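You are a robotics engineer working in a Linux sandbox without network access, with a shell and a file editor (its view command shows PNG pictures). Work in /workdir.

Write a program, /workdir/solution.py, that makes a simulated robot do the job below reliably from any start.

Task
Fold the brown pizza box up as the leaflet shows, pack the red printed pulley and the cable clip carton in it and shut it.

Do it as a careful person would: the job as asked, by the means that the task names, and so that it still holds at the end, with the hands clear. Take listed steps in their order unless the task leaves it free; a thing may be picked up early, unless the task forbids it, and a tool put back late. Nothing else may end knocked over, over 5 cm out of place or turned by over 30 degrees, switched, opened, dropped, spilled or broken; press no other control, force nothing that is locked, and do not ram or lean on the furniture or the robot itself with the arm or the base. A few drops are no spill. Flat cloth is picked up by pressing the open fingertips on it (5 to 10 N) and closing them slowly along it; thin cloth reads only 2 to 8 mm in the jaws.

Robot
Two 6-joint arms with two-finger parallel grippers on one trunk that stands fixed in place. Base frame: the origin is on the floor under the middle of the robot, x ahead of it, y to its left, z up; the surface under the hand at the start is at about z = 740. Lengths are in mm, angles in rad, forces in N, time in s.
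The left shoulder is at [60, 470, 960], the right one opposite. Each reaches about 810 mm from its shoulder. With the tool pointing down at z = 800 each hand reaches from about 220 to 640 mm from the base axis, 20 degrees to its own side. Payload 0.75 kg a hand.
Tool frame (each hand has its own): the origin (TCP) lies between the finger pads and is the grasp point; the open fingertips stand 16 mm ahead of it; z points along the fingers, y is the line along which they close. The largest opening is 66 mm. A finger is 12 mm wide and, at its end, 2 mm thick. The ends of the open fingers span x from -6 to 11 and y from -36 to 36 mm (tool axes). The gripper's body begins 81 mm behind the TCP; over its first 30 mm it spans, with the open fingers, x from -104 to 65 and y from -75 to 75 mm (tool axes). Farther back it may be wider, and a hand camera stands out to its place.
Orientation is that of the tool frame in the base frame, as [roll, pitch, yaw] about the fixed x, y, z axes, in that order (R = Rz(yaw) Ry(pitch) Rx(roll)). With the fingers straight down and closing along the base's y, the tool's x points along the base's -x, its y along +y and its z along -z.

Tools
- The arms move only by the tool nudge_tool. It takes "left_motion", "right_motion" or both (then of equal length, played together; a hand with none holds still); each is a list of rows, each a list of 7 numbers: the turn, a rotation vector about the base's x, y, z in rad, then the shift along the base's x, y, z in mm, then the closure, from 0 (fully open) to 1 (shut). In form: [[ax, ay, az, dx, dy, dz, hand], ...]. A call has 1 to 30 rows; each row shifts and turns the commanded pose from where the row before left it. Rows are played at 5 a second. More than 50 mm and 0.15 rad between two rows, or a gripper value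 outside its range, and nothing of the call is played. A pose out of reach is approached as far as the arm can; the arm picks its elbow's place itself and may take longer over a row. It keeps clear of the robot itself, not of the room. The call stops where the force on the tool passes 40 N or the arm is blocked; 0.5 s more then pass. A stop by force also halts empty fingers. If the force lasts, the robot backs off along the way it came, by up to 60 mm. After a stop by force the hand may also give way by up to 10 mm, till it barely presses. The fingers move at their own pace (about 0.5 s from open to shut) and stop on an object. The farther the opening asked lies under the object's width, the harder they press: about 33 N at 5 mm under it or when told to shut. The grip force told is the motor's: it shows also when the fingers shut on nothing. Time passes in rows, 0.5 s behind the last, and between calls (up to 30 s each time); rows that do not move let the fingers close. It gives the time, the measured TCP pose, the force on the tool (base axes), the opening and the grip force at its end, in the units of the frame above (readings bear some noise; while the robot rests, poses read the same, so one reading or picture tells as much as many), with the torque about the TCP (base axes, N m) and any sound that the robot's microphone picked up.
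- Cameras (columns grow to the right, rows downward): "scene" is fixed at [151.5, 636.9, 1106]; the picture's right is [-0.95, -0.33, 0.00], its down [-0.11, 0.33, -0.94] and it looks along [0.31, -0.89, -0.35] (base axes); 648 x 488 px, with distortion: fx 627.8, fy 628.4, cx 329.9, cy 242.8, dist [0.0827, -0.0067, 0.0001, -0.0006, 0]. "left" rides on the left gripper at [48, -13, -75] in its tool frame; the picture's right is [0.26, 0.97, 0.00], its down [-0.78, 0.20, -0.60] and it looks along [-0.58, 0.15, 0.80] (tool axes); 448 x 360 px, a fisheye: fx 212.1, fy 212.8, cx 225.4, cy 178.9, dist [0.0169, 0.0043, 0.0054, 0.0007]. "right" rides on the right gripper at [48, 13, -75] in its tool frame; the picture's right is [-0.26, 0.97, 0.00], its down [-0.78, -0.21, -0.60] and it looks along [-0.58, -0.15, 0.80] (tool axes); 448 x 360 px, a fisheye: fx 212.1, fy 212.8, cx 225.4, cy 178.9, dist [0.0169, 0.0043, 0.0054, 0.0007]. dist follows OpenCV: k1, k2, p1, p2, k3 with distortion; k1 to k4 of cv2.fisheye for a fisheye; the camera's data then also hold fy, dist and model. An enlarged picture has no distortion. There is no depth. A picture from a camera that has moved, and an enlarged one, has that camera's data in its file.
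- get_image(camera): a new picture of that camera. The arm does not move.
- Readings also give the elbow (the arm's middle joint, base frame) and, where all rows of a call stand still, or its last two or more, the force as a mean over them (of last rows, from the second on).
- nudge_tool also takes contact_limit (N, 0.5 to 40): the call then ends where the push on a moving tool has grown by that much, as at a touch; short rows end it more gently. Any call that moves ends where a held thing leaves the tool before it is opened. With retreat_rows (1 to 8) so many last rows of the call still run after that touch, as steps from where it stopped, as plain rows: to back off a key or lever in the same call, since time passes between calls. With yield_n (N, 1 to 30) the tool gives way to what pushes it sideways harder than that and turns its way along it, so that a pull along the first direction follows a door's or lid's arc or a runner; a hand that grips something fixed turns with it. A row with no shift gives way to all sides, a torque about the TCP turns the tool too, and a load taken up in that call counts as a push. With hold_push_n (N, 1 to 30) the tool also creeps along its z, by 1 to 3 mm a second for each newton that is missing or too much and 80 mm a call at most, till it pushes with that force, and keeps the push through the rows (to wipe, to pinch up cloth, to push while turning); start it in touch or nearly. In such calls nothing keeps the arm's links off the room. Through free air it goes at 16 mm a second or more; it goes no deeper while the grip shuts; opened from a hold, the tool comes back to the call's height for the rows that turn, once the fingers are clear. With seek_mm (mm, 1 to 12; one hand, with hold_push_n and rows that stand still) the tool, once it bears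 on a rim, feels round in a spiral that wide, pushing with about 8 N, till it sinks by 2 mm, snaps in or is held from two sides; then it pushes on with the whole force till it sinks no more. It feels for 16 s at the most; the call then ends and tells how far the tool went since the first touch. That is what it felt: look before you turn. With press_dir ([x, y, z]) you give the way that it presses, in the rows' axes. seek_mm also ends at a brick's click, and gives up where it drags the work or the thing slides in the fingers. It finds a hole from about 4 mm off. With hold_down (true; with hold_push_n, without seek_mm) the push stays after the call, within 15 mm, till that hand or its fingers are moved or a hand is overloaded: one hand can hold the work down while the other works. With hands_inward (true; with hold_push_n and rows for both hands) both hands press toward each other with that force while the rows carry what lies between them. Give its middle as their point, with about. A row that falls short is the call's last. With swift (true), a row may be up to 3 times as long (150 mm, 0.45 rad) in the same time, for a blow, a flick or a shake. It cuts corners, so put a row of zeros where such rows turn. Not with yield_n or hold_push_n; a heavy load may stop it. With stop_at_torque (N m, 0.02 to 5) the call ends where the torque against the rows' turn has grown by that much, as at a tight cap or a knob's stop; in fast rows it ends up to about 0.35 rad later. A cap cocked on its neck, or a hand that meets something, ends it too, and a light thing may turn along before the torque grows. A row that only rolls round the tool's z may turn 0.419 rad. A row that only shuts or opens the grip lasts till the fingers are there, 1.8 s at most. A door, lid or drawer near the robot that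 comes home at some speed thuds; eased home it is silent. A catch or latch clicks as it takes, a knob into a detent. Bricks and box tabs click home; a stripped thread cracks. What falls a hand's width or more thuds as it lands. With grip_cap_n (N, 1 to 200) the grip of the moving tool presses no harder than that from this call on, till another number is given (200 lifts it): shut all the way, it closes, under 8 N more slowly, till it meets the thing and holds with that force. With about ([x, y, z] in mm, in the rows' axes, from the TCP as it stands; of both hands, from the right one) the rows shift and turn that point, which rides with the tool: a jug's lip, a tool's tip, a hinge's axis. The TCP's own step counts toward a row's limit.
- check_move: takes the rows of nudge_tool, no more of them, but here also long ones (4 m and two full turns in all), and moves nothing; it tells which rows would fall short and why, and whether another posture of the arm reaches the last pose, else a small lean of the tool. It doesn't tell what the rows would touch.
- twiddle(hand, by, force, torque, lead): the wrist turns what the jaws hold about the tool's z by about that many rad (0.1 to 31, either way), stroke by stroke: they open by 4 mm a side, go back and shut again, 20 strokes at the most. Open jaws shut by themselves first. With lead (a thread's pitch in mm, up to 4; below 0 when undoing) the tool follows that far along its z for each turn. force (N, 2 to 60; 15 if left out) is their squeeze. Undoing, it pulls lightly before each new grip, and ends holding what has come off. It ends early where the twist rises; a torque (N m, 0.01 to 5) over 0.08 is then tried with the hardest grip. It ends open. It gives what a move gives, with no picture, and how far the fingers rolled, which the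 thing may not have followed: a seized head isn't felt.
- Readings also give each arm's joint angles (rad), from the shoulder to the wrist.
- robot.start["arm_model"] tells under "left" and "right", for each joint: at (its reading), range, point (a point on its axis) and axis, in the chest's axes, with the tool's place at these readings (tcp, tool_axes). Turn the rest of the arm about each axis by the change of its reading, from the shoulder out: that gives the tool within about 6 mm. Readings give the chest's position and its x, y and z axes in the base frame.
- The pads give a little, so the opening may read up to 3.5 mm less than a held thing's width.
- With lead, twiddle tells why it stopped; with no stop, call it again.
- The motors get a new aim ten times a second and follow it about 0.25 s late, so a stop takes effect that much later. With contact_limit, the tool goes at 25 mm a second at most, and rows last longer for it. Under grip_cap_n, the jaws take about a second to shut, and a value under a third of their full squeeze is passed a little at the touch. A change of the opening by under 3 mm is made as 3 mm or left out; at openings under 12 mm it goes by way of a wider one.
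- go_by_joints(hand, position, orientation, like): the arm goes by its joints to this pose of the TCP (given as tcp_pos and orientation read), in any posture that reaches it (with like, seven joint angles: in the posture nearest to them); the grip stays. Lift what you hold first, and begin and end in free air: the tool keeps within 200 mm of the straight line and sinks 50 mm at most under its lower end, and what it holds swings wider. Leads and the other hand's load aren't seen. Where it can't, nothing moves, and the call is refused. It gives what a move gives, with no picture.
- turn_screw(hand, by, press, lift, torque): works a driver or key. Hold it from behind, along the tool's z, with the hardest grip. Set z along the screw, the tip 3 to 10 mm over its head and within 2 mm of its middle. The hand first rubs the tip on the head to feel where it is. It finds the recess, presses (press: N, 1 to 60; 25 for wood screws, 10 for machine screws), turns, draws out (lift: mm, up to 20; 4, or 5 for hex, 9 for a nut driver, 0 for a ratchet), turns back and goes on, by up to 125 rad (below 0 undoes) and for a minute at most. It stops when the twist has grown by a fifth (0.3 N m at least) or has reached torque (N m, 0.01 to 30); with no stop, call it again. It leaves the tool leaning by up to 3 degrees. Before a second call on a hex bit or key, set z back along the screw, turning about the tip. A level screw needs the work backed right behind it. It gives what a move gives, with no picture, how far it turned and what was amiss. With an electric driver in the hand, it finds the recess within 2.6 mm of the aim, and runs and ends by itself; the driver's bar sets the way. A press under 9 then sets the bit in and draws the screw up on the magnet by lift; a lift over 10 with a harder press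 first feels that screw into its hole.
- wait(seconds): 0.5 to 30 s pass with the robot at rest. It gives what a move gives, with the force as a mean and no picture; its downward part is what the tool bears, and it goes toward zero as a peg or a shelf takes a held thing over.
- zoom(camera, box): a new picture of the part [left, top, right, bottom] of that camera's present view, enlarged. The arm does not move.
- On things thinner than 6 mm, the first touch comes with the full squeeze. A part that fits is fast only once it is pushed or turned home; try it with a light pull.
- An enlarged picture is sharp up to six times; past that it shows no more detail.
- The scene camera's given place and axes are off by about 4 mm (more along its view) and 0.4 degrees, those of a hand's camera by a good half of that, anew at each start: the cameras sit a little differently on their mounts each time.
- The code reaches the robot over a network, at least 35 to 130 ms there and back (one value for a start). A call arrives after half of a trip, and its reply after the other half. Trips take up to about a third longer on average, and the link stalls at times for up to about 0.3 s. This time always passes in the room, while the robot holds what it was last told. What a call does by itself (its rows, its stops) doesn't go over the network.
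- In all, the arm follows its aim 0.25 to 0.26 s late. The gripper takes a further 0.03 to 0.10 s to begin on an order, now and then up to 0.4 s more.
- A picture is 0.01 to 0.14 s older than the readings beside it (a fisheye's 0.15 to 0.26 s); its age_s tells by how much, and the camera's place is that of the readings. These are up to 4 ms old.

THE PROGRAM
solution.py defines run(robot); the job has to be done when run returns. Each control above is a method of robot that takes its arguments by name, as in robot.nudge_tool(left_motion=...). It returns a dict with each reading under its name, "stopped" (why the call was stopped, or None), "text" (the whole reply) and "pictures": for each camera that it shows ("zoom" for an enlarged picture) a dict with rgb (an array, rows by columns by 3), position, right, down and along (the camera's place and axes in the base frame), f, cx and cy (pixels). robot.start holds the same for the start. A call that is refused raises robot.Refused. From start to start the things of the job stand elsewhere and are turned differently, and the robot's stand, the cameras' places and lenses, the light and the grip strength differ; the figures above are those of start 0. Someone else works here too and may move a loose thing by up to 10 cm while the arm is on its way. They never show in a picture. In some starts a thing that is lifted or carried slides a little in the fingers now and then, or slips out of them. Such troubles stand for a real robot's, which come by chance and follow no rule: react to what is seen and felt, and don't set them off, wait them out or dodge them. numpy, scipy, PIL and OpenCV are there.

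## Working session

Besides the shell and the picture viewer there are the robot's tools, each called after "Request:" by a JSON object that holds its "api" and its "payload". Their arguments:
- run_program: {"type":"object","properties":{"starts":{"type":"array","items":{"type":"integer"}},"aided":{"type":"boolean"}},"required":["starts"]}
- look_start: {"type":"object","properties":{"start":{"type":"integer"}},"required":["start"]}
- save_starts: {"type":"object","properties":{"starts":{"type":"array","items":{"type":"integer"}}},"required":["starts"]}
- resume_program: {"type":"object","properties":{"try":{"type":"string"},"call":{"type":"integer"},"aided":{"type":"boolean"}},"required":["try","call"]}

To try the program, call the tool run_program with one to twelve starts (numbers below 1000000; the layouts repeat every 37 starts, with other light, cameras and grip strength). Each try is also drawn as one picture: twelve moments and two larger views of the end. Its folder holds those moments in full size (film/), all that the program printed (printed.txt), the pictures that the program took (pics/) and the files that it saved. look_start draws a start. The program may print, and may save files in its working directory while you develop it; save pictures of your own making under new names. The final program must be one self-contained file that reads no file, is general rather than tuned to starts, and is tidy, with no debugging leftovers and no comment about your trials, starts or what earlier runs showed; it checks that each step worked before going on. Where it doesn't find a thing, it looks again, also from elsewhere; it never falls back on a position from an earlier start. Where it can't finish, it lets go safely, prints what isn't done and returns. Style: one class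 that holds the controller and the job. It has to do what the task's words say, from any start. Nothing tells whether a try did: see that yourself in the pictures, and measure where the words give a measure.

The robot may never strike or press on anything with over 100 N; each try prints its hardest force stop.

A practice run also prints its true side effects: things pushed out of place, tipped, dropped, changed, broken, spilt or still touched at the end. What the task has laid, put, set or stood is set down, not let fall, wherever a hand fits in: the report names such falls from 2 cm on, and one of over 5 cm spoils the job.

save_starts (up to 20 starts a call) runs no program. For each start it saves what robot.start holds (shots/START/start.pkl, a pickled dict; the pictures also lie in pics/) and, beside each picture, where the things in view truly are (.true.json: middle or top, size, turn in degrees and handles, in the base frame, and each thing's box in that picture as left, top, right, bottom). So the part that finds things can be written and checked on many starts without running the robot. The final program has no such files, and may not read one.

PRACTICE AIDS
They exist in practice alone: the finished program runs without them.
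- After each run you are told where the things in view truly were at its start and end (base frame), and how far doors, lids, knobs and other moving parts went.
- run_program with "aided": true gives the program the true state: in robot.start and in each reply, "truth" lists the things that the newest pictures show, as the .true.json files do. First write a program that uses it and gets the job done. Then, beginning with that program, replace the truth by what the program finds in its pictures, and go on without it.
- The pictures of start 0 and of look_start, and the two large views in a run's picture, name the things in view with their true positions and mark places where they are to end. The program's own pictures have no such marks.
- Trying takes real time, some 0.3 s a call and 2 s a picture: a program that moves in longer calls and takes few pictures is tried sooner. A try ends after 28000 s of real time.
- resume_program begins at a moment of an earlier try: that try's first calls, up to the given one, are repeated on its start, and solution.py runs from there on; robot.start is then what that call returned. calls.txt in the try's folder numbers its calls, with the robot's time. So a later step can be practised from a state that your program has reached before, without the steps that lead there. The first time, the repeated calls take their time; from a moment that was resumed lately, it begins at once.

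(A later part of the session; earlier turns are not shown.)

Request:
{"api": "run_program", "payload": {"starts": [1,2,3,5,6,7,8,9], "aided": true}}

```text
start 1: the program ran to its end; ended at 742 s after 435 calls; force stops 1, the hardest at 40 N; side effects: none; picture: runs/060_start1/film.png
truly, at the start (base frame, mm): brown pizza box middle [387.0, 10.0, 741.0], turned -167.0 degrees; red printed pulley middle [596.0, -76.0, 748.0], turned -171.0 degrees; brown pizza box inside top [388.0, 8.0, 743.0], turned -167.0 degrees; cable clip carton middle [587.0, 59.0, 748.0], turned -170.0 degrees; brown pizza box wall top middle [357.0, 146.0, 741.0], turned to -0.0 degrees (shut 90.0, open 0.0); brown pizza box front wall middle [363.0, 118.0, 741.0], turned to -0.0 degrees (shut 90.0, open 0.0); brown pizza box inner wall middle [351.0, 172.0, 741.0], turned to 0.0 degrees (shut 90.0, open 0.0); brown pizza box right front ear middle [259.0, 96.0, 741.0], turned to -0.0 degrees (shut 90.0, open 0.0); brown pizza box right back ear middle [308.0, -121.0, 741.0], turned to 0.0 degrees (shut 90.0, open 0.0); brown pizza box left front ear middle [466.0, 143.0, 741.0], turned to -0.0 degrees (shut 90.0, open 0.0); brown pizza box right side middle [284.0, -13.0, 741.0], turned to 0.0 degrees (shut 90.0, open 0.0); brown pizza box right lid wing middle [342.0, -226.0, 741.0], turned to 0.0 degrees (shut 90.0, open 0.0); brown pizza box back wall middle [412.0, -99.0, 741.0], turned to -0.0 degrees (shut 90.0, open 0.0); brown pizza box lid middle [435.0, -202.0, 741.0], turned to 0.0 degrees (shut 90.0, open 0.0); brown pizza box left side middle [491.0, 33.0, 741.0], turned to 0.0 degrees (shut 90.0, open 0.0); red scrap tray middle [455.0,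 295.0, 754.0], turned -90.0 degrees
truly, at the end (base frame, mm): brown pizza box middle [378.0, 71.0, 741.0], turned -179.0 degrees; brown pizza box inside top [378.0, 69.0, 743.0], turned -179.0 degrees; brown pizza box wall top middle [377.0, 155.0, 791.0], turned to 82.5 degrees (shut 90.0, open 0.0); brown pizza box back wall middle [380.0, -16.0, 766.0], turned to 87.6 degrees (shut 90.0, open 0.0); brown pizza box front wall middle [377.0, 158.0, 766.0], turned to 89.5 degrees (shut 90.0, open 0.0); brown pizza box inner wall middle [377.0, 151.0, 767.0], turned to 96.5 degrees (shut 90.0, open 0.0); brown pizza box lid flap middle [377.0, 146.0, 768.0], turned to 86.5 degrees (shut 90.0, open 0.0); red scrap tray middle [455.0, 295.0, 754.0], turned -90.0 degrees; brown pizza box lid middle [379.0, 64.0, 789.0], turned to 93.3 degrees (shut 90.0, open 0.0); black thumb nut middle [440.0, 438.0, 804.0], turned -90.0 degrees; brown pizza box left side middle [460.0, 73.0, 766.0], turned to 89.4 degrees (shut 90.0, open 0.0); brown pizza box right lid wing middle [306.0, 66.0, 771.0], turned to 102.3 degrees (shut 90.0, open 0.0); brown pizza box right side middle [297.0, 69.0, 766.0], turned to 89.4 degrees (shut 90.0, open 0.0); big white gear middle [440.0, 500.0, 808.0], turned -90.0 degrees; green bearing cover middle [440.0, 500.0, 791.0], turned -90.0 degrees; leaflet middle [752.0, -63.0, 873.0], turned -88.0 degrees
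truly, parts that move: brown pizza box wall top turns from 90 (shut) to 0 (open) degrees: -0 at the start, -0 to 96.6 on the way, 82.5 at the end; brown pizza box front wall turns from 90 (shut) to 0 (open) degrees: -0 at the start, -1.7 to 90.5 on the way, 89.5 at the end; brown pizza box inner wall turns from 90 (shut) to 0 (open) degrees: 0 at the start, 0 to 99.7 on the way, 96.5 at the end; brown pizza box right front ear turns from 90 (shut) to 0 (open) degrees: -0 at the start, -5.9 to 139 on the way, 89.6 at the end; brown pizza box right back ear turns from 90 (shut) to 0 (open) degrees: 0 at the start, -5.9 to 157.9 on the way, 89.9 at the end; brown pizza box left front ear turns from 90 (shut) to 0 (open) degrees: -0 at the start, -3.9 to 139.8 on the way, 89.6 at the end; brown pizza box right side turns from 90 (shut) to 0 (open) degrees: 0 at the start, 0 to 137.4 on the way, 89.4 at the end; brown pizza box right lid wing turns from 90 (shut) to 0 (open) degrees: 0 at the start, 0 to 172 on the way, 102.3 at the end
fold_wall near: stopped in row 2 (right hand): the force on the tool passed its limit at 40 N (the readings are from after the stop); the commanded pose is now the measured one
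fold_flap : the box does not look as expected
shut_lid : the lid is not shut

start 2: the program ran to its end; ended at 772 s after 454 calls; force stops 0; side effects: none; picture: runs/060_start2/film.png
truly, at the start (base frame, mm): brown pizza box middle [416.0, 74.0, 741.0], turned -180.0 degrees; red printed pulley middle [619.0, -61.0, 748.0], turned 167.0 degrees; brown pizza box inside top [416.0, 72.0, 743.0], turned -180.0 degrees; cable clip carton middle [584.0, 223.0, 748.0], turned 111.0 degrees; purple bed glue middle [287.0, -635.0, 787.0], turned -90.0 degrees; bed cleaner bottle middle [350.0, -590.0, 789.0], turned -90.0 degrees; red oil bottle middle [287.0, -700.0, 784.0], turned -90.0 degrees; orange dusting brush middle [287.0, -765.0, 782.0], turned -90.0 degrees; brown pizza box inner wall middle [415.0, 240.0, 741.0], turned to 0.0 degrees (shut 90.0, open 0.0); brown pizza box wall top middle [415.0, 213.0, 741.0], turned to -0.0 degrees (shut 90.0, open 0.0); brown pizza box front wall middle [415.0, 185.0, 741.0], turned to -0.0 degrees (shut 90.0, open 0.0); red scrap tray middle [505.0, 395.0, 754.0], turned -90.0 degrees; brown pizza box left front ear middle [521.0, 187.0, 741.0], turned to -0.0 degrees (shut 90.0, open 0.0); brown pizza box right front ear middle [309.0, 186.0, 741.0], turned to -0.0 degrees (shut 90.0, open 0.0); teal caddy middle [495.0, -491.0, 757.0], turned -90.0 degrees; white carrying handle middle [325.0, -445.0, 790.0], turned 0.0 degrees
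truly, at the end (base frame, mm): brown pizza box wall top middle [381.0, 157.0, 791.0], turned to 90.2 degrees (shut 90.0, open 0.0); white carrying handle middle [325.0, -445.0, 790.0], turned 0.0 degrees; brown pizza box lid flap middle [381.0, 149.0, 772.0], turned to 87.8 degrees (shut 90.0, open 0.0); brown pizza box front wall middle [381.0, 161.0, 766.0], turned to 89.4 degrees (shut 90.0, open 0.0); grey handle holder middle [325.0, -445.0, 750.0], turned -90.0 degrees; brown pizza box lid middle [383.0, 67.0, 791.0], turned to 91.8 degrees (shut 90.0, open 0.0); brown pizza box left side middle [464.0, 75.0, 766.0], turned to 89.2 degrees (shut 90.0, open 0.0); teal caddy middle [495.0, -491.0, 757.0], turned -90.0 degrees; red scrap tray middle [505.0, 395.0, 754.0], turned -90.0 degrees; brown pizza box right lid wing middle [310.0, 69.0, 773.0], turned to 102.3 degrees (shut 90.0, open 0.0); brown pizza box right side middle [301.0, 72.0, 766.0], turned to 89.3 degrees (shut 90.0, open 0.0); bed cleaner bottle middle [350.0, -590.0, 789.0], turned -90.0 degrees; brown pizza box back wall middle [384.0, -14.0, 766.0], turned to 87.6 degrees (shut 90.0, open 0.0); brown pizza box right back ear middle [330.0, -10.0, 766.0], turned to 91.8 degrees (shut 90.0, open 0.0); black thumb nut middle [490.0, 538.0, 804.0], turned -90.0 degrees; purple bed glue middle [287.0, -635.0, 787.0], turned -90.0 degrees
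truly, parts that move: brown pizza box inner wall turns from 90 (shut) to 0 (open) degrees: 0 at the start, 0 to 99.9 on the way, 89 at the end; brown pizza box wall top turns from 90 (shut) to 0 (open) degrees: -0 at the start, -0 to 97.4 on the way, 90.2 at the end; brown pizza box front wall turns from 90 (shut) to 0 (open) degrees: -0 at the start, -1.1 to 90.6 on the way, 89.4 at the end; brown pizza box left front ear turns from 90 (shut) to 0 (open) degrees: -0 at the start, -4.2 to 137.4 on the way, 89.6 at the end; brown pizza box right front ear turns from 90 (shut) to 0 (open) degrees: -0 at the start, -9.2 to 144.4 on the way, 89.6 at the end; brown pizza box lid turns from 90 (shut) to 0 (open) degrees: 0 at the start, -1 to 91.8 on the way, 91.8 at the end; brown pizza box right lid wing turns from 90 (shut) to 0 (open) degrees: 0 at the start, 0 to 172 on the way, 102.3 at the end; brown pizza box lid flap turns from 90 (shut) to 0 (open) degrees: 0 at the start, 0 to 132.9 on the way, 87.8 at the end
fold_flap : the box does not look as expected
shut_lid : stopped in row 2 (left hand): the held thing left the tool; the commanded pose is now the measured one
shut_lid : stopped in row 1 (left hand): the held thing left the tool; the commanded pose is now the measured one
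shut_lid : the lid is not shut
shut_lid : the left hand can't reach [326. 102. 888.]
EXC Trouble("the left hand can't reach [326. 102. 888.]")

start 3: the program ran to its end; ended at 723 s after 424 calls; force stops 2, the hardest at 48 N; side effects: none; picture: runs/060_start3/film.png
truly, at the start (base frame, mm): brown pizza box middle [376.0, -2.0, 741.0], turned 168.0 degrees; red printed pulley middle [544.0, -101.0, 748.0], turned 149.0 degrees; brown pizza box inside top [375.0, -4.0, 743.0], turned 168.0 degrees; cable clip carton middle [568.0, 125.0, 748.0], turned -11.0 degrees; brown pizza box back wall middle [352.0, -111.0, 741.0], turned to -0.0 degrees (shut 90.0, open 0.0); brown pizza box inner wall middle [411.0, 160.0, 741.0], turned to 0.0 degrees (shut 90.0, open 0.0); brown pizza box wall top middle [406.0, 134.0, 741.0], turned to -0.0 degrees (shut 90.0, open 0.0); brown pizza box front wall middle [400.0, 106.0, 741.0], turned to -0.0 degrees (shut 90.0, open 0.0); brown pizza box lid middle [329.0, -215.0, 741.0], turned to 0.0 degrees (shut 90.0, open 0.0); brown pizza box right front ear middle [296.0, 130.0, 741.0], turned to -0.0 degrees (shut 90.0, open 0.0); brown pizza box right back ear middle [248.0, -88.0, 741.0], turned to 0.0 degrees (shut 90.0, open 0.0); brown pizza box right lid wing middle [234.0, -197.0, 741.0], turned to 0.0 degrees (shut 90.0, open 0.0); brown pizza box left back ear middle [455.0, -133.0, 741.0], turned to 0.0 degrees (shut 90.0, open 0.0); brown pizza box left lid wing middle [422.0, -238.0, 741.0], turned to 0.0 degrees (shut 90.0, open 0.0); brown pizza box left front ear middle [503.0, 85.0, 741.0], turned to -0.0 degrees (shut 90.0, open 0.0); brown pizza box right side middle [272.0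, 20.0, 741.0], turned to 0.0 degrees (shut 90.0, open 0.0)
truly, at the end (base frame, mm): brown pizza box middle [398.0, 63.0, 741.0], turned -179.0 degrees; brown pizza box wall top middle [397.0, 147.0, 791.0], turned to 83.7 degrees (shut 90.0, open 0.0); brown pizza box lid flap middle [397.0, 138.0, 781.0], turned to 89.6 degrees (shut 90.0, open 0.0); brown pizza box lid middle [398.0, 56.0, 796.0], turned to 89.2 degrees (shut 90.0, open 0.0); brown pizza box inner wall middle [397.0, 143.0, 767.0], turned to 95.5 degrees (shut 90.0, open 0.0); brown pizza box front wall middle [396.0, 150.0, 766.0], turned to 89.4 degrees (shut 90.0, open 0.0); brown pizza box right lid wing middle [325.0, 59.0, 777.0], turned to 102.0 degrees (shut 90.0, open 0.0); brown pizza box right side middle [316.0, 62.0, 766.0], turned to 88.9 degrees (shut 90.0, open 0.0); brown pizza box left side middle [480.0, 65.0, 766.0], turned to 88.9 degrees (shut 90.0, open 0.0); brown pizza box back wall middle [400.0, -25.0, 766.0], turned to 87.2 degrees (shut 90.0, open 0.0); brown pizza box right back ear middle [345.0, -21.0, 766.0], turned to 89.4 degrees (shut 90.0, open 0.0); red scrap tray middle [455.0, 345.0, 754.0], turned -90.0 degrees; white carrying handle middle [275.0, -495.0, 790.0], turned 0.0 degrees; grey handle holder middle [275.0, -495.0, 750.0], turned -90.0 degrees; teal caddy middle [445.0, -541.0, 757.0], turned -90.0 degrees; black thumb nut middle [440.0, 488.0, 804.0], turned -90.0 degrees
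truly, parts that move: brown pizza box back wall turns from 90 (shut) to 0 (open) degrees: -0 at the start, -0.8 to 90.6 on the way, 87.2 at the end; brown pizza box inner wall turns from 90 (shut) to 0 (open) degrees: 0 at the start, 0 to 99.6 on the way, 95.5 at the end; brown pizza box wall top turns from 90 (shut) to 0 (open) degrees: -0 at the start, -0 to 96.4 on the way, 83.7 at the end; brown pizza box front wall turns from 90 (shut) to 0 (open) degrees: -0 at the start, -0 to 90.5 on the way, 89.4 at the end; brown pizza box lid turns from 90 (shut) to 0 (open) degrees: 0 at the start, -1.2 to 89.3 on the way, 89.2 at the end; brown pizza box right front ear turns from 90 (shut) to 0 (open) degrees: -0 at the start, -14.4 to 135.8 on the way, 89.6 at the end; brown pizza box right back ear turns from 90 (shut) to 0 (open) degrees: 0 at the start, -14.4 to 158.1 on the way, 89.4 at the end; brown pizza box right lid wing turns from 90 (shut) to 0 (open) degrees: 0 at the start, 0 to 172 on the way, 102 at the end
fold_flap : the box does not look as expected
shut_lid : the lid is not shut
shut_lid : the flap does not go in
shut_lid : stopped in row 3 (left hand): the force on the tool passed its limit at 48 N (the readings are from after the stop); the commanded pose is now the measured one
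shut_lid : stopped in row 3 (left hand): the force on the tool passed its limit at 45 N (the readings are from after the stop); the commanded pose is now the measured one
EXC Trouble('stopped in row 3 (left hand): the force on the tool passed its limit at 45 N (the readings are from after the stop); the commanded pose is now the measured one')

start 5: the program ran to its end; ended at 651 s after 388 calls; force stops 1, the hardest at 41 N; side effects: order box lid is still touched; picture: runs/060_start5/film.png
truly, at the start (base frame, mm): brown pizza box middle [385.0, 95.0, 741.0], turned 174.0 degrees; red printed pulley middle [557.0, 130.0, 748.0], turned -78.0 degrees; brown pizza box inside top [385.0, 93.0, 743.0], turned 174.0 degrees; cable clip carton middle [542.0, -112.0, 748.0], turned 17.0 degrees; brown pizza box lid middle [362.0, -121.0, 741.0], turned to 0.0 degrees (shut 90.0, open 0.0); brown pizza box back wall middle [373.0, -16.0, 741.0], turned to -0.0 degrees (shut 90.0, open 0.0); brown pizza box right lid wing middle [266.0, -114.0, 741.0], turned to 0.0 degrees (shut 90.0, open 0.0); brown pizza box right back ear middle [268.0, -4.0, 741.0], turned to 0.0 degrees (shut 90.0, open 0.0); brown pizza box left lid wing middle [457.0, -135.0, 741.0], turned to 0.0 degrees (shut 90.0, open 0.0); brown pizza box left back ear middle [479.0, -27.0, 741.0], turned to 0.0 degrees (shut 90.0, open 0.0); brown pizza box lid flap middle [351.0, -222.0, 741.0], turned to 0.0 degrees (shut 90.0, open 0.0); brown pizza box right side middle [280.0, 106.0, 741.0], turned to 0.0 degrees (shut 90.0, open 0.0); brown pizza box right front ear middle [292.0, 218.0, 741.0], turned to -0.0 degrees (shut 90.0, open 0.0); brown pizza box front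 wall middle [397.0, 205.0, 741.0], turned to -0.0 degrees (shut 90.0, open 0.0); brown pizza box wall top middle [400.0, 233.0, 741.0], turned to -0.0 degrees (shut 90.0, open 0.0); brown pizza box left side middle [491.0, 83.0, 741.0], turned to 0.0 degrees (shut 90.0, open 0.0)
truly, at the end (base frame, mm): brown pizza box middle [437.0, -169.0, 762.0], turned 179.0 degrees; red printed pulley middle [440.0, -115.0, 760.0], turned -36.0 degrees; brown pizza box inside top [437.0, -171.0, 764.0], turned 179.0 degrees; cable clip carton middle [445.0, -173.0, 773.0], turned 90.0 degrees; brown pizza box lid middle [431.0, -275.0, 905.0], turned to 28.6 degrees (shut 90.0, open 0.0); brown pizza box lid flap middle [429.0, -255.0, 995.0], turned to 64.6 degrees (shut 90.0, open 0.0); brown pizza box left lid wing middle [504.0, -258.0, 910.0], turned to 102.3 degrees (shut 90.0, open 0.0); brown pizza box right lid wing middle [357.0, -255.0, 906.0], turned to 98.6 degrees (shut 90.0, open 0.0); brown pizza box back wall middle [434.0, -265.0, 802.0], turned to 50.2 degrees (shut 90.0, open 0.0); brown pizza box left back ear middle [489.0, -244.0, 805.0], turned to 94.8 degrees (shut 90.0, open 0.0); brown pizza box right back ear middle [380.0, -242.0, 802.0], turned to 96.3 degrees (shut 90.0, open 0.0); brown pizza box left side middle [518.0, -166.0, 788.0], turned to 89.3 degrees (shut 90.0, open 0.0); brown pizza box right side middle [355.0, -163.0, 784.0], turned to 89.3 degrees (shut 90.0, open 0.0); brown pizza box wall top middle [438.0, -77.0, 792.0], turned to 89.0 degrees (shut 90.0, open 0.0); brown pizza box inner wall middle [438.0, -86.0, 769.0], turned to 90.2 degrees (shut 90.0, open 0.0); white carrying handle middle [275.0, -495.0, 790.0], turned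 0.0 degrees
truly, parts that move: brown pizza box lid turns from 90 (shut) to 0 (open) degrees: 0 at the start, -1.1 to 62.5 on the way, 28.6 at the end; brown pizza box back wall turns from 90 (shut) to 0 (open) degrees: -0 at the start, -1.1 to 90.7 on the way, 50.2 at the end; brown pizza box right lid wing turns from 90 (shut) to 0 (open) degrees: 0 at the start, 0 to 172 on the way, 98.6 at the end; brown pizza box right back ear turns from 90 (shut) to 0 (open) degrees: 0 at the start, -17.1 to 162.7 on the way, 96.3 at the end; brown pizza box left lid wing turns from 90 (shut) to 0 (open) degrees: 0 at the start, 0 to 172 on the way, 102.3 at the end; brown pizza box left back ear turns from 90 (shut) to 0 (open) degrees: 0 at the start, -5 to 160.1 on the way, 94.8 at the end; brown pizza box lid flap turns from 90 (shut) to 0 (open) degrees: 0 at the start, 0 to 126.2 on the way, 64.6 at the end; brown pizza box right side turns from 90 (shut) to 0 (open) degrees: 0 at the start, 0 to 142.3 on the way, 89.3 at the end
fold_flap : the box does not look as expected
fold_flap : stopped in row 3 (left hand): the force on the tool passed its limit at 41 N (the readings are from after the stop); the commanded pose is now the measured one
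shut_lid : stopped in row 2 (left hand): the held thing left the tool; the commanded pose is now the measured one
shut_lid : the left hand can't reach [432.  19. 955.]
shut_lid : the box does not look as expected
shut_lid : the left hand can't reach [462.  28. 950.]
EXC Trouble("the left hand can't reach [462.  28. 950.]")

start 6: the program ran to its end; ended at 809 s after 526 calls; force stops 0; side effects: none; picture: runs/060_start6/film.png
truly, at the start (base frame, mm): brown pizza box middle [424.0, -28.0, 741.0], turned -159.0 degrees; red printed pulley middle [646.0, 85.0, 748.0], turned 87.0 degrees; brown pizza box inside top [425.0, -29.0, 743.0], turned -159.0 degrees; cable clip carton middle [628.0, -110.0, 748.0], turned 156.0 degrees; brown pizza box right back ear middle [366.0, -169.0, 741.0], turned to 0.0 degrees (shut 90.0, open 0.0); brown pizza box right lid wing middle [415.0, -268.0, 741.0], turned to 0.0 degrees (shut 90.0, open 0.0); brown pizza box back wall middle [465.0, -131.0, 741.0], turned to -0.0 degrees (shut 90.0, open 0.0); brown pizza box lid middle [503.0, -230.0, 741.0], turned to 0.0 degrees (shut 90.0, open 0.0); brown pizza box right side middle [325.0, -66.0, 741.0], turned to 0.0 degrees (shut 90.0, open 0.0); clogged drive shaft middle [505.0, 670.0, 779.0], turned -90.0 degrees; orange shaft holder middle [505.0, 670.0, 747.0], turned -90.0 degrees; brown pizza box lid flap middle [540.0, -325.0, 741.0], turned to 0.0 degrees (shut 90.0, open 0.0); big white gear middle [490.0, 500.0, 808.0], turned -90.0 degrees; green bearing cover middle [490.0, 500.0, 791.0], turned -90.0 degrees; brown pizza box left lid wing middle [594.0, -198.0, 741.0], turned to 0.0 degrees (shut 90.0, open 0.0); brown pizza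 box left back ear middle [563.0, -92.0, 741.0], turned to 0.0 degrees (shut 90.0, open 0.0)
truly, at the end (base frame, mm): brown pizza box middle [382.0, 109.0, 741.0], turned 180.0 degrees; red printed pulley middle [381.0, 151.0, 751.0], turned 176.0 degrees; brown pizza box inside top [382.0, 107.0, 743.0], turned 180.0 degrees; cable clip carton middle [383.0, 78.0, 751.0], turned -89.0 degrees; brown pizza box lid middle [381.0, -14.0, 860.0], turned to 37.6 degrees (shut 90.0, open 0.0); brown pizza box lid flap middle [381.0, 0.0, 949.0], turned to 71.6 degrees (shut 90.0, open 0.0); brown pizza box left lid wing middle [454.0, 4.0, 864.0], turned to 101.8 degrees (shut 90.0, open 0.0); brown pizza box right lid wing middle [308.0, 5.0, 864.0], turned to 102.2 degrees (shut 90.0, open 0.0); brown pizza box wall top middle [383.0, 192.0, 791.0], turned to 84.2 degrees (shut 90.0, open 0.0); brown pizza box back wall middle [381.0, 6.0, 760.0], turned to 49.3 degrees (shut 90.0, open 0.0); brown pizza box inner wall middle [382.0, 189.0, 767.0], turned to 94.9 degrees (shut 90.0, open 0.0); brown pizza box front wall middle [383.0, 196.0, 766.0], turned to 89.4 degrees (shut 90.0, open 0.0); brown pizza box left back ear middle [436.0, 25.0, 766.0], turned to 89.7 degrees (shut 90.0, open 0.0); brown pizza box right back ear middle [327.0, 26.0, 766.0], turned to 89.7 degrees (shut 90.0, open 0.0); brown pizza box right side middle [300.0, 109.0, 766.0], turned to 89.6 degrees (shut 90.0, open 0.0); brown pizza box left side middle [464.0, 108.0, 766.0], turned to 88.9 degrees (shut 90.0, open 0.0)
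truly, parts that move: brown pizza box right back ear turns from 90 (shut) to 0 (open) degrees: 0 at the start, -9.3 to 159.1 on the way, 89.7 at the end; brown pizza box right lid wing turns from 90 (shut) to 0 (open) degrees: 0 at the start, 0 to 172 on the way, 102.2 at the end; brown pizza box back wall turns from 90 (shut) to 0 (open) degrees: -0 at the start, -0.3 to 90.7 on the way, 49.3 at the end; brown pizza box lid turns from 90 (shut) to 0 (open) degrees: 0 at the start, -1.3 to 74.2 on the way, 37.6 at the end; brown pizza box right side turns from 90 (shut) to 0 (open) degrees: 0 at the start, 0 to 139 on the way, 89.6 at the end; brown pizza box lid flap turns from 90 (shut) to 0 (open) degrees: 0 at the start, -0.3 to 135.5 on the way, 71.6 at the end; brown pizza box left lid wing turns from 90 (shut) to 0 (open) degrees: 0 at the start, 0 to 172 on the way, 101.8 at the end; brown pizza box left back ear turns from 90 (shut) to 0 (open) degrees: 0 at the start, -4.1 to 158.3 on the way, 89.7 at the end
shut_lid : the flap does not go in
shut_lid : stopped in row 1 (left hand): the held thing left the tool; the commanded pose is now the measured one
shut_lid : stopped in row 2 (left hand): the held thing left the tool; the commanded pose is now the measured one
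shut_lid : the flap does not go in
EXC Trouble('the flap does not go in')

start 7: the program ran to its end; ended at 608 s after 366 calls; force stops 0; side effects: none; picture: runs/060_start7/film.png
truly, at the start (base frame, mm): brown pizza box middle [439.0, 204.0, 741.0], turned 173.0 degrees; red printed pulley middle [644.0, 136.0, 748.0], turned -147.0 degrees; brown pizza box inside top [438.0, 202.0, 743.0], turned 173.0 degrees; cable clip carton middle [635.0, -68.0, 748.0], turned 69.0 degrees; orange dusting brush middle [287.0, -665.0, 782.0], turned -90.0 degrees; red oil bottle middle [287.0, -600.0, 784.0], turned -90.0 degrees; purple bed glue middle [287.0, -535.0, 787.0], turned -90.0 degrees; bed cleaner bottle middle [350.0, -490.0, 789.0], turned -90.0 degrees; yellow cloth middle [478.0, -781.0, 757.0], its own corners [[558.0, -703.0, 743.0], [542.0, -744.0, 743.0], [386.0, -837.0, 743.0], [402.0, -698.0, 743.0]], 35% lying open; brown pizza box inner wall middle [460.0, 369.0, 741.0], turned to 0.0 degrees (shut 90.0, open 0.0); brown pizza box wall top middle [456.0, 342.0, 741.0], turned to -0.0 degrees (shut 90.0, open 0.0); brown pizza box front wall middle [453.0, 314.0, 741.0], turned to -0.0 degrees (shut 90.0, open 0.0); red scrap tray middle [505.0, 495.0, 754.0], turned -90.0 degrees; brown pizza box right front ear middle [348.0, 329.0, 741.0], turned to -0.0 degrees (shut 90.0, open 0.0); teal caddy middle [495.0, -391.0, 757.0], turned -90.0 degrees; brown pizza box left front ear middle [558.0, 302.0, 741.0], turned to -0.0 degrees (shut 90.0, open 0.0)
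truly, at the end (base frame, mm): brown pizza box middle [382.0, 57.0, 741.0], turned 179.0 degrees; white carrying handle middle [325.0, -345.0, 790.0], turned 0.0 degrees; brown pizza box wall top middle [383.0, 141.0, 791.0], turned to 82.8 degrees (shut 90.0, open 0.0); brown pizza box back wall middle [381.0, -30.0, 766.0], turned to 87.9 degrees (shut 90.0, open 0.0); grey handle holder middle [325.0, -345.0, 750.0], turned -90.0 degrees; brown pizza box right back ear middle [327.0, -24.0, 766.0], turned to 93.9 degrees (shut 90.0, open 0.0); brown pizza box lid flap middle [383.0, 133.0, 773.0], turned to 88.4 degrees (shut 90.0, open 0.0); brown pizza box front wall middle [383.0, 144.0, 766.0], turned to 89.5 degrees (shut 90.0, open 0.0); brown pizza box inner wall middle [383.0, 137.0, 767.0], turned to 96.3 degrees (shut 90.0, open 0.0); brown pizza box lid middle [382.0, 50.0, 792.0], turned to 91.2 degrees (shut 90.0, open 0.0); brown pizza box right lid wing middle [309.0, 55.0, 773.0], turned to 102.4 degrees (shut 90.0, open 0.0); brown pizza box left side middle [464.0, 56.0, 766.0], turned to 89.1 degrees (shut 90.0, open 0.0); brown pizza box right side middle [300.0, 58.0, 766.0], turned to 89.1 degrees (shut 90.0, open 0.0); teal caddy middle [495.0, -391.0, 757.0], turned -90.0 degrees; bed cleaner bottle middle [350.0, -490.0, 789.0], turned -90.0 degrees; red scrap tray middle [505.0, 495.0, 754.0], turned -90.0 degrees
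truly, parts that move: brown pizza box inner wall turns from 90 (shut) to 0 (open) degrees: 0 at the start, 0 to 99.7 on the way, 96.3 at the end; brown pizza box wall top turns from 90 (shut) to 0 (open) degrees: -0 at the start, -0 to 97.5 on the way, 82.8 at the end; brown pizza box front wall turns from 90 (shut) to 0 (open) degrees: -0 at the start, -0 to 90.5 on the way, 89.5 at the end; brown pizza box right front ear turns from 90 (shut) to 0 (open) degrees: -0 at the start, -14.7 to 140.1 on the way, 89.6 at the end; brown pizza box left front ear turns from 90 (shut) to 0 (open) degrees: -0 at the start, -5.3 to 136.5 on the way, 89.6 at the end; brown pizza box lid flap turns from 90 (shut) to 0 (open) degrees: 0 at the start, 0 to 125.4 on the way, 88.4 at the end; brown pizza box right side turns from 90 (shut) to 0 (open) degrees: 0 at the start, 0 to 141.6 on the way, 89.1 at the end; brown pizza box right back ear turns from 90 (shut) to 0 (open) degrees: 0 at the start, -14.6 to 161 on the way, 93.9 at the end
fold_flap : the box does not look as expected

start 8: the program ran to its end; ended at 890 s after 526 calls; force stops 0; side effects: none; picture: runs/060_start8/film.png
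truly, at the start (base frame, mm): brown pizza box middle [337.0, -21.0, 741.0], turned 173.0 degrees; red printed pulley middle [575.0, 106.0, 748.0], turned -80.0 degrees; brown pizza box inside top [336.0, -23.0, 743.0], turned 173.0 degrees; cable clip carton middle [531.0, -121.0, 748.0], turned 119.0 degrees; brown pizza box left back ear middle [429.0, -143.0, 741.0], turned to 0.0 degrees (shut 90.0, open 0.0); brown pizza box back wall middle [324.0, -131.0, 741.0], turned to -0.0 degrees (shut 90.0, open 0.0); brown pizza box left lid wing middle [407.0, -251.0, 741.0], turned to 0.0 degrees (shut 90.0, open 0.0); brown pizza box lid middle [312.0, -237.0, 741.0], turned to 0.0 degrees (shut 90.0, open 0.0); brown pizza box left side middle [442.0, -33.0, 741.0], turned to 0.0 degrees (shut 90.0, open 0.0); brown pizza box front wall middle [349.0, 90.0, 741.0], turned to -0.0 degrees (shut 90.0, open 0.0); brown pizza box wall top middle [353.0, 117.0, 741.0], turned to -0.0 degrees (shut 90.0, open 0.0); brown pizza box inner wall middle [356.0, 145.0, 741.0], turned to 0.0 degrees (shut 90.0, open 0.0); brown pizza box right back ear middle [219.0, -119.0, 741.0], turned to 0.0 degrees (shut 90.0, open 0.0); brown pizza box right lid wing middle [216.0, -229.0, 741.0], turned to 0.0 degrees (shut 90.0, open 0.0); brown pizza box right front ear middle [244.0, 103.0, 741.0], turned to -0.0 degrees (shut 90.0, open 0.0); brown pizza box lid flap middle [300.0, -337.0, 741.0], turned to 0.0 degrees (shut 90.0, open 0.0)
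truly, at the end (base frame, mm): brown pizza box middle [343.0, 4.0, 741.0], turned 92.0 degrees; red printed pulley middle [575.0, 106.0, 748.0], turned -80.0 degrees; brown pizza box inside top [341.0, 4.0, 743.0], turned 92.0 degrees; cable clip carton middle [517.0, -133.0, 748.0], turned 100.0 degrees; brown pizza box wall top middle [426.0, 7.0, 791.0], turned to 81.2 degrees (shut 90.0, open 0.0); brown pizza box right side middle [340.0, 86.0, 766.0], turned to 88.8 degrees (shut 90.0, open 0.0); brown pizza box inner wall middle [422.0, 7.0, 767.0], turned to 97.9 degrees (shut 90.0, open 0.0); brown pizza box front wall middle [430.0, 7.0, 766.0], turned to 89.5 degrees (shut 90.0, open 0.0); brown pizza box left side middle [346.0, -78.0, 766.0], turned to 88.7 degrees (shut 90.0, open 0.0); brown pizza box right back ear middle [259.0, 55.0, 767.0], turned to 92.0 degrees (shut 90.0, open 0.0); leaflet middle [751.0, -134.0, 873.0], turned -88.0 degrees; brown pizza box right lid wing middle [188.0, 71.0, 856.0], turned to 102.5 degrees (shut 90.0, open 0.0); red scrap tray middle [455.0, 345.0, 754.0], turned -90.0 degrees; brown pizza box back wall middle [238.0, 0.0, 758.0], turned to 41.9 degrees (shut 90.0, open 0.0); brown pizza box left back ear middle [265.0, -54.0, 767.0], turned to 97.8 degrees (shut 90.0, open 0.0); brown pizza box lid middle [176.0, -2.0, 843.0], turned to 15.9 degrees (shut 90.0, open 0.0)
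truly, parts that move: brown pizza box left back ear turns from 90 (shut) to 0 (open) degrees: 0 at the start, -3.8 to 164.3 on the way, 97.8 at the end; brown pizza box back wall turns from 90 (shut) to 0 (open) degrees: -0 at the start, -0.6 to 90.6 on the way, 41.9 at the end; brown pizza box left lid wing turns from 90 (shut) to 0 (open) degrees: 0 at the start, 0 to 172 on the way, 102.5 at the end; brown pizza box lid turns from 90 (shut) to 0 (open) degrees: 0 at the start, -1.2 to 35.4 on the way, 15.9 at the end; brown pizza box left side turns from 90 (shut) to 0 (open) degrees: 0 at the start, 0 to 136.4 on the way, 88.7 at the end; brown pizza box front wall turns from 90 (shut) to 0 (open) degrees: -0 at the start, -0 to 90.5 on the way, 89.5 at the end; brown pizza box wall top turns from 90 (shut) to 0 (open) degrees: -0 at the start, -0 to 96.4 on the way, 81.2 at the end; brown pizza box inner wall turns from 90 (shut) to 0 (open) degrees: 0 at the start, 0 to 100 on the way, 97.9 at the end
pack carton: the carton can't be taken
pack carton: the carton can't be taken
pack carton: the carton can't be taken
pack carton: the carton can't be taken
EXC Trouble("the carton can't be taken")

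start 9: the program ran to its end; ended at 758 s after 442 calls; force stops 1, the hardest at 43 N; side effects: none; picture: runs/060_start9/film.png
truly, at the start (base frame, mm): brown pizza box middle [393.0, 12.0, 741.0], turned 178.0 degrees; red printed pulley middle [570.0, -9.0, 748.0], turned 13.0 degrees; brown pizza box inside top [393.0, 11.0, 743.0], turned 178.0 degrees; cable clip carton middle [612.0, -105.0, 748.0], turned 76.0 degrees; brown pizza box right front ear middle [291.0, 128.0, 741.0], turned to -0.0 degrees (shut 90.0, open 0.0); brown pizza box front wall middle [396.0, 123.0, 741.0], turned to -0.0 degrees (shut 90.0, open 0.0); brown pizza box wall top middle [397.0, 151.0, 741.0], turned to -0.0 degrees (shut 90.0, open 0.0); brown pizza box right side middle [287.0, 16.0, 741.0], turned to 0.0 degrees (shut 90.0, open 0.0); brown pizza box inner wall middle [398.0, 179.0, 741.0], turned to 0.0 degrees (shut 90.0, open 0.0); brown pizza box left front ear middle [502.0, 121.0, 741.0], turned to -0.0 degrees (shut 90.0, open 0.0); brown pizza box left side middle [499.0, 9.0, 741.0], turned to 0.0 degrees (shut 90.0, open 0.0); brown pizza box right back ear middle [283.0, -95.0, 741.0], turned to 0.0 degrees (shut 90.0, open 0.0); brown pizza box back wall middle [389.0, -99.0, 741.0], turned to -0.0 degrees (shut 90.0, open 0.0); brown pizza box right lid wing middle [290.0, -205.0, 741.0], turned to 0.0 degrees (shut 90.0, open 0.0); brown pizza box lid middle [386.0, -205.0, 741.0], turned to 0.0 degrees (shut 90.0, open 0.0); red scrap tray middle [455.0, 295.0, 754.0], turned -90.0 degrees
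truly, at the end (base frame, mm): brown pizza box middle [379.0, 87.0, 741.0], turned -180.0 degrees; red printed pulley middle [382.0, 132.0, 751.0], turned 108.0 degrees; brown pizza box inside top [379.0, 85.0, 743.0], turned -180.0 degrees; cable clip carton middle [383.0, 49.0, 751.0], turned 91.0 degrees; brown pizza box wall top middle [379.0, 171.0, 791.0], turned to 88.6 degrees (shut 90.0, open 0.0); brown pizza box front wall middle [379.0, 174.0, 766.0], turned to 89.4 degrees (shut 90.0, open 0.0); brown pizza box right side middle [297.0, 86.0, 766.0], turned to 89.2 degrees (shut 90.0, open 0.0); brown pizza box left side middle [461.0, 88.0, 766.0], turned to 89.2 degrees (shut 90.0, open 0.0); red scrap tray middle [455.0, 295.0, 754.0], turned -90.0 degrees; brown pizza box lid flap middle [380.0, -44.0, 946.0], turned to 74.7 degrees (shut 90.0, open 0.0); brown pizza box right lid wing middle [307.0, -31.0, 864.0], turned to 102.3 degrees (shut 90.0, open 0.0); brown pizza box left lid wing middle [453.0, -29.0, 864.0], turned to 102.2 degrees (shut 90.0, open 0.0); brown pizza box lid middle [380.0, -48.0, 857.0], turned to 33.9 degrees (shut 90.0, open 0.0); brown pizza box right back ear middle [326.0, 4.0, 766.0], turned to 91.1 degrees (shut 90.0, open 0.0); brown pizza box left back ear middle [434.0, 8.0, 766.0], turned to 96.7 degrees (shut 90.0, open 0.0); black thumb nut middle [440.0, 438.0, 804.0], turned -90.0 degrees
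truly, parts that move: brown pizza box right front ear turns from 90 (shut) to 0 (open) degrees: -0 at the start, -11.1 to 138.5 on the way, 89.6 at the end; brown pizza box front wall turns from 90 (shut) to 0 (open) degrees: -0 at the start, -1.8 to 90.5 on the way, 89.4 at the end; brown pizza box wall top turns from 90 (shut) to 0 (open) degrees: -0 at the start, -0 to 95.9 on the way, 88.6 at the end; brown pizza box right side turns from 90 (shut) to 0 (open) degrees: 0 at the start, 0 to 139.9 on the way, 89.2 at the end; brown pizza box inner wall turns from 90 (shut) to 0 (open) degrees: 0 at the start, 0 to 100.6 on the way, 90.5 at the end; brown pizza box left front ear turns from 90 (shut) to 0 (open) degrees: -0 at the start, -5.1 to 139.3 on the way, 89.6 at the end; brown pizza box left side turns from 90 (shut) to 0 (open) degrees: 0 at the start, 0 to 137 on the way, 89.2 at the end; brown pizza box right back ear turns from 90 (shut) to 0 (open) degrees: 0 at the start, -11 to 154.6 on the way, 91.1 at the end
shut_lid : stopped in row 1 (left hand): the held thing left the tool; the commanded pose is now the measured one
shut_lid : stopped in row 1 (left hand): the held thing left the tool; the commanded pose is now the measured one
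shut_lid : stopped in row 1 (left hand): the held thing left the tool; the commanded pose is now the measured one
shut_lid : stopped in row 3 (left hand): the force on the tool passed its limit at 43 N (the readings are from after the stop); the commanded pose is now the measured one
EXC Trouble('stopped in row 3 (left hand): the force on the tool passed its limit at 43 N (the readings are from after the stop); the commanded pose is now the measured one')
```

```bash
cd /workdir; ./ls_ 060 | cut -c1-900
```

```text
060_start1
 | s0(0 ) | s1(3 3s)[387 10] 13 | s2(49 77s)[389 53] 0 fS=81
   !! #72  fold_wall near: stopped in row 2 (right hand): the force on the tool passed its limit at 40 N (the readings are from after the st
  s3(108 168s)[395 53] -2 nS=82 | s4(128 204s)[397 50] -2 nS=79 fS=76 nBE=79 fBE=79 | s5(146 234s)[400 51] -2 nS=90 nFE=80 fFE=81 | s6(160 265s)[403 -5] -3 fS=81 nFE=87 FW=47 WT=49 | s7(169 286s)[401 -1] -1 fS=89 nFE=90 fFE=90 FW=90 WT=81 IW=98 | s8(204 347s)[394 148] 0 fW=102 | s9(240 409s)[387 149] 2 nW=103
   !! #266  fold_flap : the box does not look as expected
  s10(275 458s)[390 150] 2 FL=61 | s11(306 536s)[390 152] 3 nBE=94 fBE=96 FL=51 BW=41 LID=44 | s12(336 588s)[346 -2] -90 LID=21 | s13(360 623s)[346 0] -90
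   !! #402  shut_lid : the lid is not shut
  end(435 742s)[378 71] 1 nBE=90 fBE=90 FL=87 BW=88 LID=93
060_start2
 | s0(0 ) | s1(3 3s)[416 74] 0 | s2(40 67s)[395 63] -2 fS=81 | s3(67 114s)[396 65] -2 nS=83 nFE=-8 nBE=-8 | s4(86 149s)[397 64] -2 fS=78 nBE=79 fBE=79 | s5(104 180s)[399 64] -2 nS=90 nFE=83 fFE=79 | s6(117 209s)[402 63] -3 fS=81 nFE=87 FW=50 WT=47 | s7(126 230s)[401 67] -1 fS=89 nFE=90 fFE=90 FW=90 WT=81 IW=99 | s8(170 301s)[388 150] 0 fW=103 | s9(198 345s)[387 149] 0 nW=103
   !! #230  fold_flap : the box does not look as expected
  s10(239 409s)[383 149] 1 FL=61 | s11(270 486s)[386 147] 1 nBE=94 fBE=94 FL=58 BW=43 LID=16 | s12(308 543s)[347 5] -89 | s13(333 579s)
   !! #365  shut_lid : stopped in row 2 (left hand): the held thing left the tool; the commanded pose is now the measured one

   !! #402  shut_lid : stopped in row 1 (left hand): the held thing left the tool; the commanded pose is now the measured one

   !! #447  shut_lid : the lid is not shut

   !! #454  shut_lid : the left hand can't reach [326. 102. 888.]

   !! #454  EXC Trouble("the left hand can't reach [326. 102. 888.]")

060_start3
 | s0(0 ) | s1(3 3s)[376 -2] -12 | s2(40 68s)[386 48] -5 fS=81 | s3(69 118s)[388 49] -6 nS=84 nFE=-13 nBE=-13 | s4(88 152s)[392 44] -6 nS=79 fS=76 nBE=81 fBE=78 | s5(106 183s)[395 43] -7 nS=90 nFE=78 fFE=81 | s6(119 213s)[399 42] -8 fS=82 nFE=86 FW=45 WT=47 IW=11 | s7(128 234s)[399 46] -6 fS=89 nFE=90 fFE=90 FW=90 WT=81 IW=98 | s8(172 304s)[383 148] -1 fW=99 | s9(200 349s)[380 147] 1 nW=103
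   !! #226  fold_flap : the box does not look as expected
  s10(235 398s)[384 147] 1 FL=61 | s11(266 476s)[385 148] 1 nBE=94 fBE=94 FL=57 BW=44 LID=17 | s12(304 533s)[342 7] -87 BW=41 | s13(327 565s)[342 9] -87
   !! #363  shut_lid : the lid is not shut

   !! #398  shut_lid : the flap does not go in

   !! #411  shut_lid : stopped in row 3 (left hand): the force on the tool passed its limit at 48 N (the readings are from after the stop); t

   !! #421  shut_lid : stopped in row 3 (left hand): the force on the tool passed its limit at 45 N (the readings are from after the stop); t

   !! #424  EXC Trouble('stopped in row 3 (left hand): the force on the tool passed its limit at 45 N (the readings are from after the stop);

060_start5
 | s0(0 ) | s1(3 3s)[385 95] -6 | s2(40 65s)[390 65] -5 fS=81 | s3(66 111s)[391 66] -5 nS=85 nFE=-3 nBE=-3 | s4(85 145s)[393 62] -5 nS=80 fS=75 nBE=80 fBE=78 | s5(103 174s)[394 62] -6 nS=90 fS=78 nFE=78 fFE=80 | s6(116 204s)[396 46] -6 fS=82 nFE=87 FW=51 WT=48 | s7(125 223s)[394 49] -4 fS=89 nFE=90 fFE=90 FW=90 WT=81 IW=98 | s8(166 289s)[391 145] 0 fW=103 | s9(202 348s)[373 146] 5 nW=99
   !! #228  fold_flap : the box does not look as expected

   !! #239  fold_flap : stopped in row 3 (left hand): the force on the tool passed its limit at 41 N (the readings are from after the stop); 
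  s10(253 421s)[384 152] 0 WT=91 IW=88 FL=63 | s11(284 497s)[385 155] 1 nBE=97 fBE=95 BW=44 LID=16 | s12(314 545s)[339 5] -90 | s13(337 575s)
   !! #369  shut_lid : stopped in row 2 (left hand): the held thing left the tool; the commanded pose is now the measured one

   !! #379  shut_lid : the left hand can't reach [432.  19. 955.]

   !! #383  shut_lid : the box does not look as expected

   !! #388  shut_lid : the left hand can't reach [462.  28. 950.]

   !! #388  EXC Trouble("the left hand can't reach [462.  28. 950.]")

060_start6
 | s0(0 ) | s1(3 3s)[424 -28] 21 | s2(58 84s)[392 57] -3 fS=81 | s3(86 130s)[394 56] -4 nS=83 nFE=-8 nBE=-8 | s4(105 163s)[395 55] -4 nS=80 fS=78 nBE=80 fBE=79 | s5(123 192s)[396 58] -4 nS=90 nFE=81 fFE=81 | s6(137 223s)[397 -3] -5 fS=82 nFE=87 FW=49 WT=48 | s7(146 243s)[396 1] -3 fS=89 nFE=90 fFE=90 FW=90 WT=80 IW=99 | s8(189 309s)[400 150] 0 fW=103 | s9(217 351s)[399 149] 0 nW=103 | s10(250 399s)[388 143] 0 FL=69 | s11(281 475s)[389 148] 1 nBE=95 fBE=94 BW=44 LID=16 | s12(326 537s)[349 0] -90 BW=41 | s13(366 588s)
   !! #403  shut_lid : the flap does not go in

   !! #439  shut_lid : stopped in row 1 (left hand): the held thing left the tool; the commanded pose is now the measured one

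   !! #473  shut_lid : stopped in row 2 (left hand): the held thing left the tool; the commanded pose is now the measured one

   !! #520  shut_lid : the flap does not go in

   !! #526  EXC Trouble('the flap does not go in')

060_start7
 | s0(0 ) | s1(3 3s)[439 204] -7 | s2(47 73s)[395 87] -3 fS=81 | s3(74 119s)[397 87] -4 nS=84 nFE=-14 nBE=-14 | s4(94 153s)[398 87] -4 fS=76 nBE=78 fBE=78 | s5(112 182s)[403 88] -4 nS=90 nFE=81 fFE=78 | s6(125 211s)[405 88] -5 fS=82 nFE=87 FW=49 WT=45 | s7(134 231s)[403 90] -4 fS=89 nFE=90 fFE=90 FW=90 WT=81 IW=98 | s8(176 295s)[395 145] 0 fW=103 | s9(205 339s)[394 146] 0 nW=103
   !! #237  fold_flap : the box does not look as expected
  s10(246 398s)[391 143] 0 FL=61 | s11(277 472s)[391 151] 0 nBE=96 fBE=97 FL=55 BW=43 LID=16 | s12(307 522s)[351 0] -89 | s13(331 554s)[350 0] -89 | end(366 608s)[382 57] -1 fBE=94 FL=88 BW=88 LID=91
060_start8
 | s0(0 ) | s1(3 3s)[337 -21] -7 | s2(40 68s)[386 44] -3 fS=81 | s3(67 115s)[388 46] -3 nS=84 nFE=-13 nBE=-13 | s4(86 150s)[389 44] -3 nS=80 fS=76 nBE=80 fBE=80 | s5(113 191s)[393 53] -3 nS=90 nFE=79 fFE=79 | s6(127 221s)[396 46] -4 fS=81 nFE=87 FW=50 WT=46 | s7(136 242s)[390 49] -1 fS=89 nFE=90 fFE=90 FW=90 WT=80 IW=99 | s8(172 303s)[390 150] 0 fW=103 | s9(201 348s)[389 149] 0 nW=103 | s10(234 400s)[383 147] 1 FL=63 | s11(265 478s)[384 149] 2 nBE=92 fBE=98 FL=59 BW=44 LID=17
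   !! #338  pack carton: the carton can't be taken

   !! #405  pack carton: the carton can't be taken

   !! #464  pack carton: the carton can't be taken

   !! #523  pack carton: the carton can't be taken

   !! #526  EXC Trouble("the carton can't be taken")

060_start9
 | s0(0 ) | s1(3 3s)[393 12] -2 | s2(41 68s)[385 39] -4 fS=81 | s3(67 115s)[386 41] -4 nS=83 nFE=-10 nBE=-10 | s4(86 149s)[390 37] -4 nS=80 fS=76 nBE=80 fBE=80 | s5(113 190s)[393 47] -4 nS=90 nFE=80 fFE=80 | s6(126 221s)[397 1] -4 fS=82 nFE=86 FW=47 WT=47 | s7(135 241s)[396 5] -3 fS=89 nFE=90 fFE=90 FW=90 WT=80 IW=99 | s8(177 310s)[385 142] 0 fW=103 | s9(211 368s)[375 140] 3 nW=103 | s10(236 404s)[376 139] 2 FL=63 | s11(267 482s)[377 143] 3 nBE=92 fBE=98 FL=60 BW=44 LID=16 | s12(297 533s)[339 -4] -89 | s13(321 568s)[342 1] -88
   !! #355  shut_lid : stopped in row 1 (left hand): the held thing left the tool; the commanded pose is now the measured one

   !! #390  shut_lid : stopped in row 1 (left hand): the held thing left the tool; the commanded pose is now the measured one

   !! #426  shut_lid : stopped in row 1 (left hand): the held thing left the tool; the commanded pose is now the measured one

   !! #439  shut_lid : stopped in row 3 (left hand): the force on the tool passed its limit at 43 N (the readings are from after the stop); t

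   !! #442  EXC Trouble('stopped in row 3 (left hand): the force on the tool passed its limit at 43 N (the readings are from after the stop);

10:33:03
```

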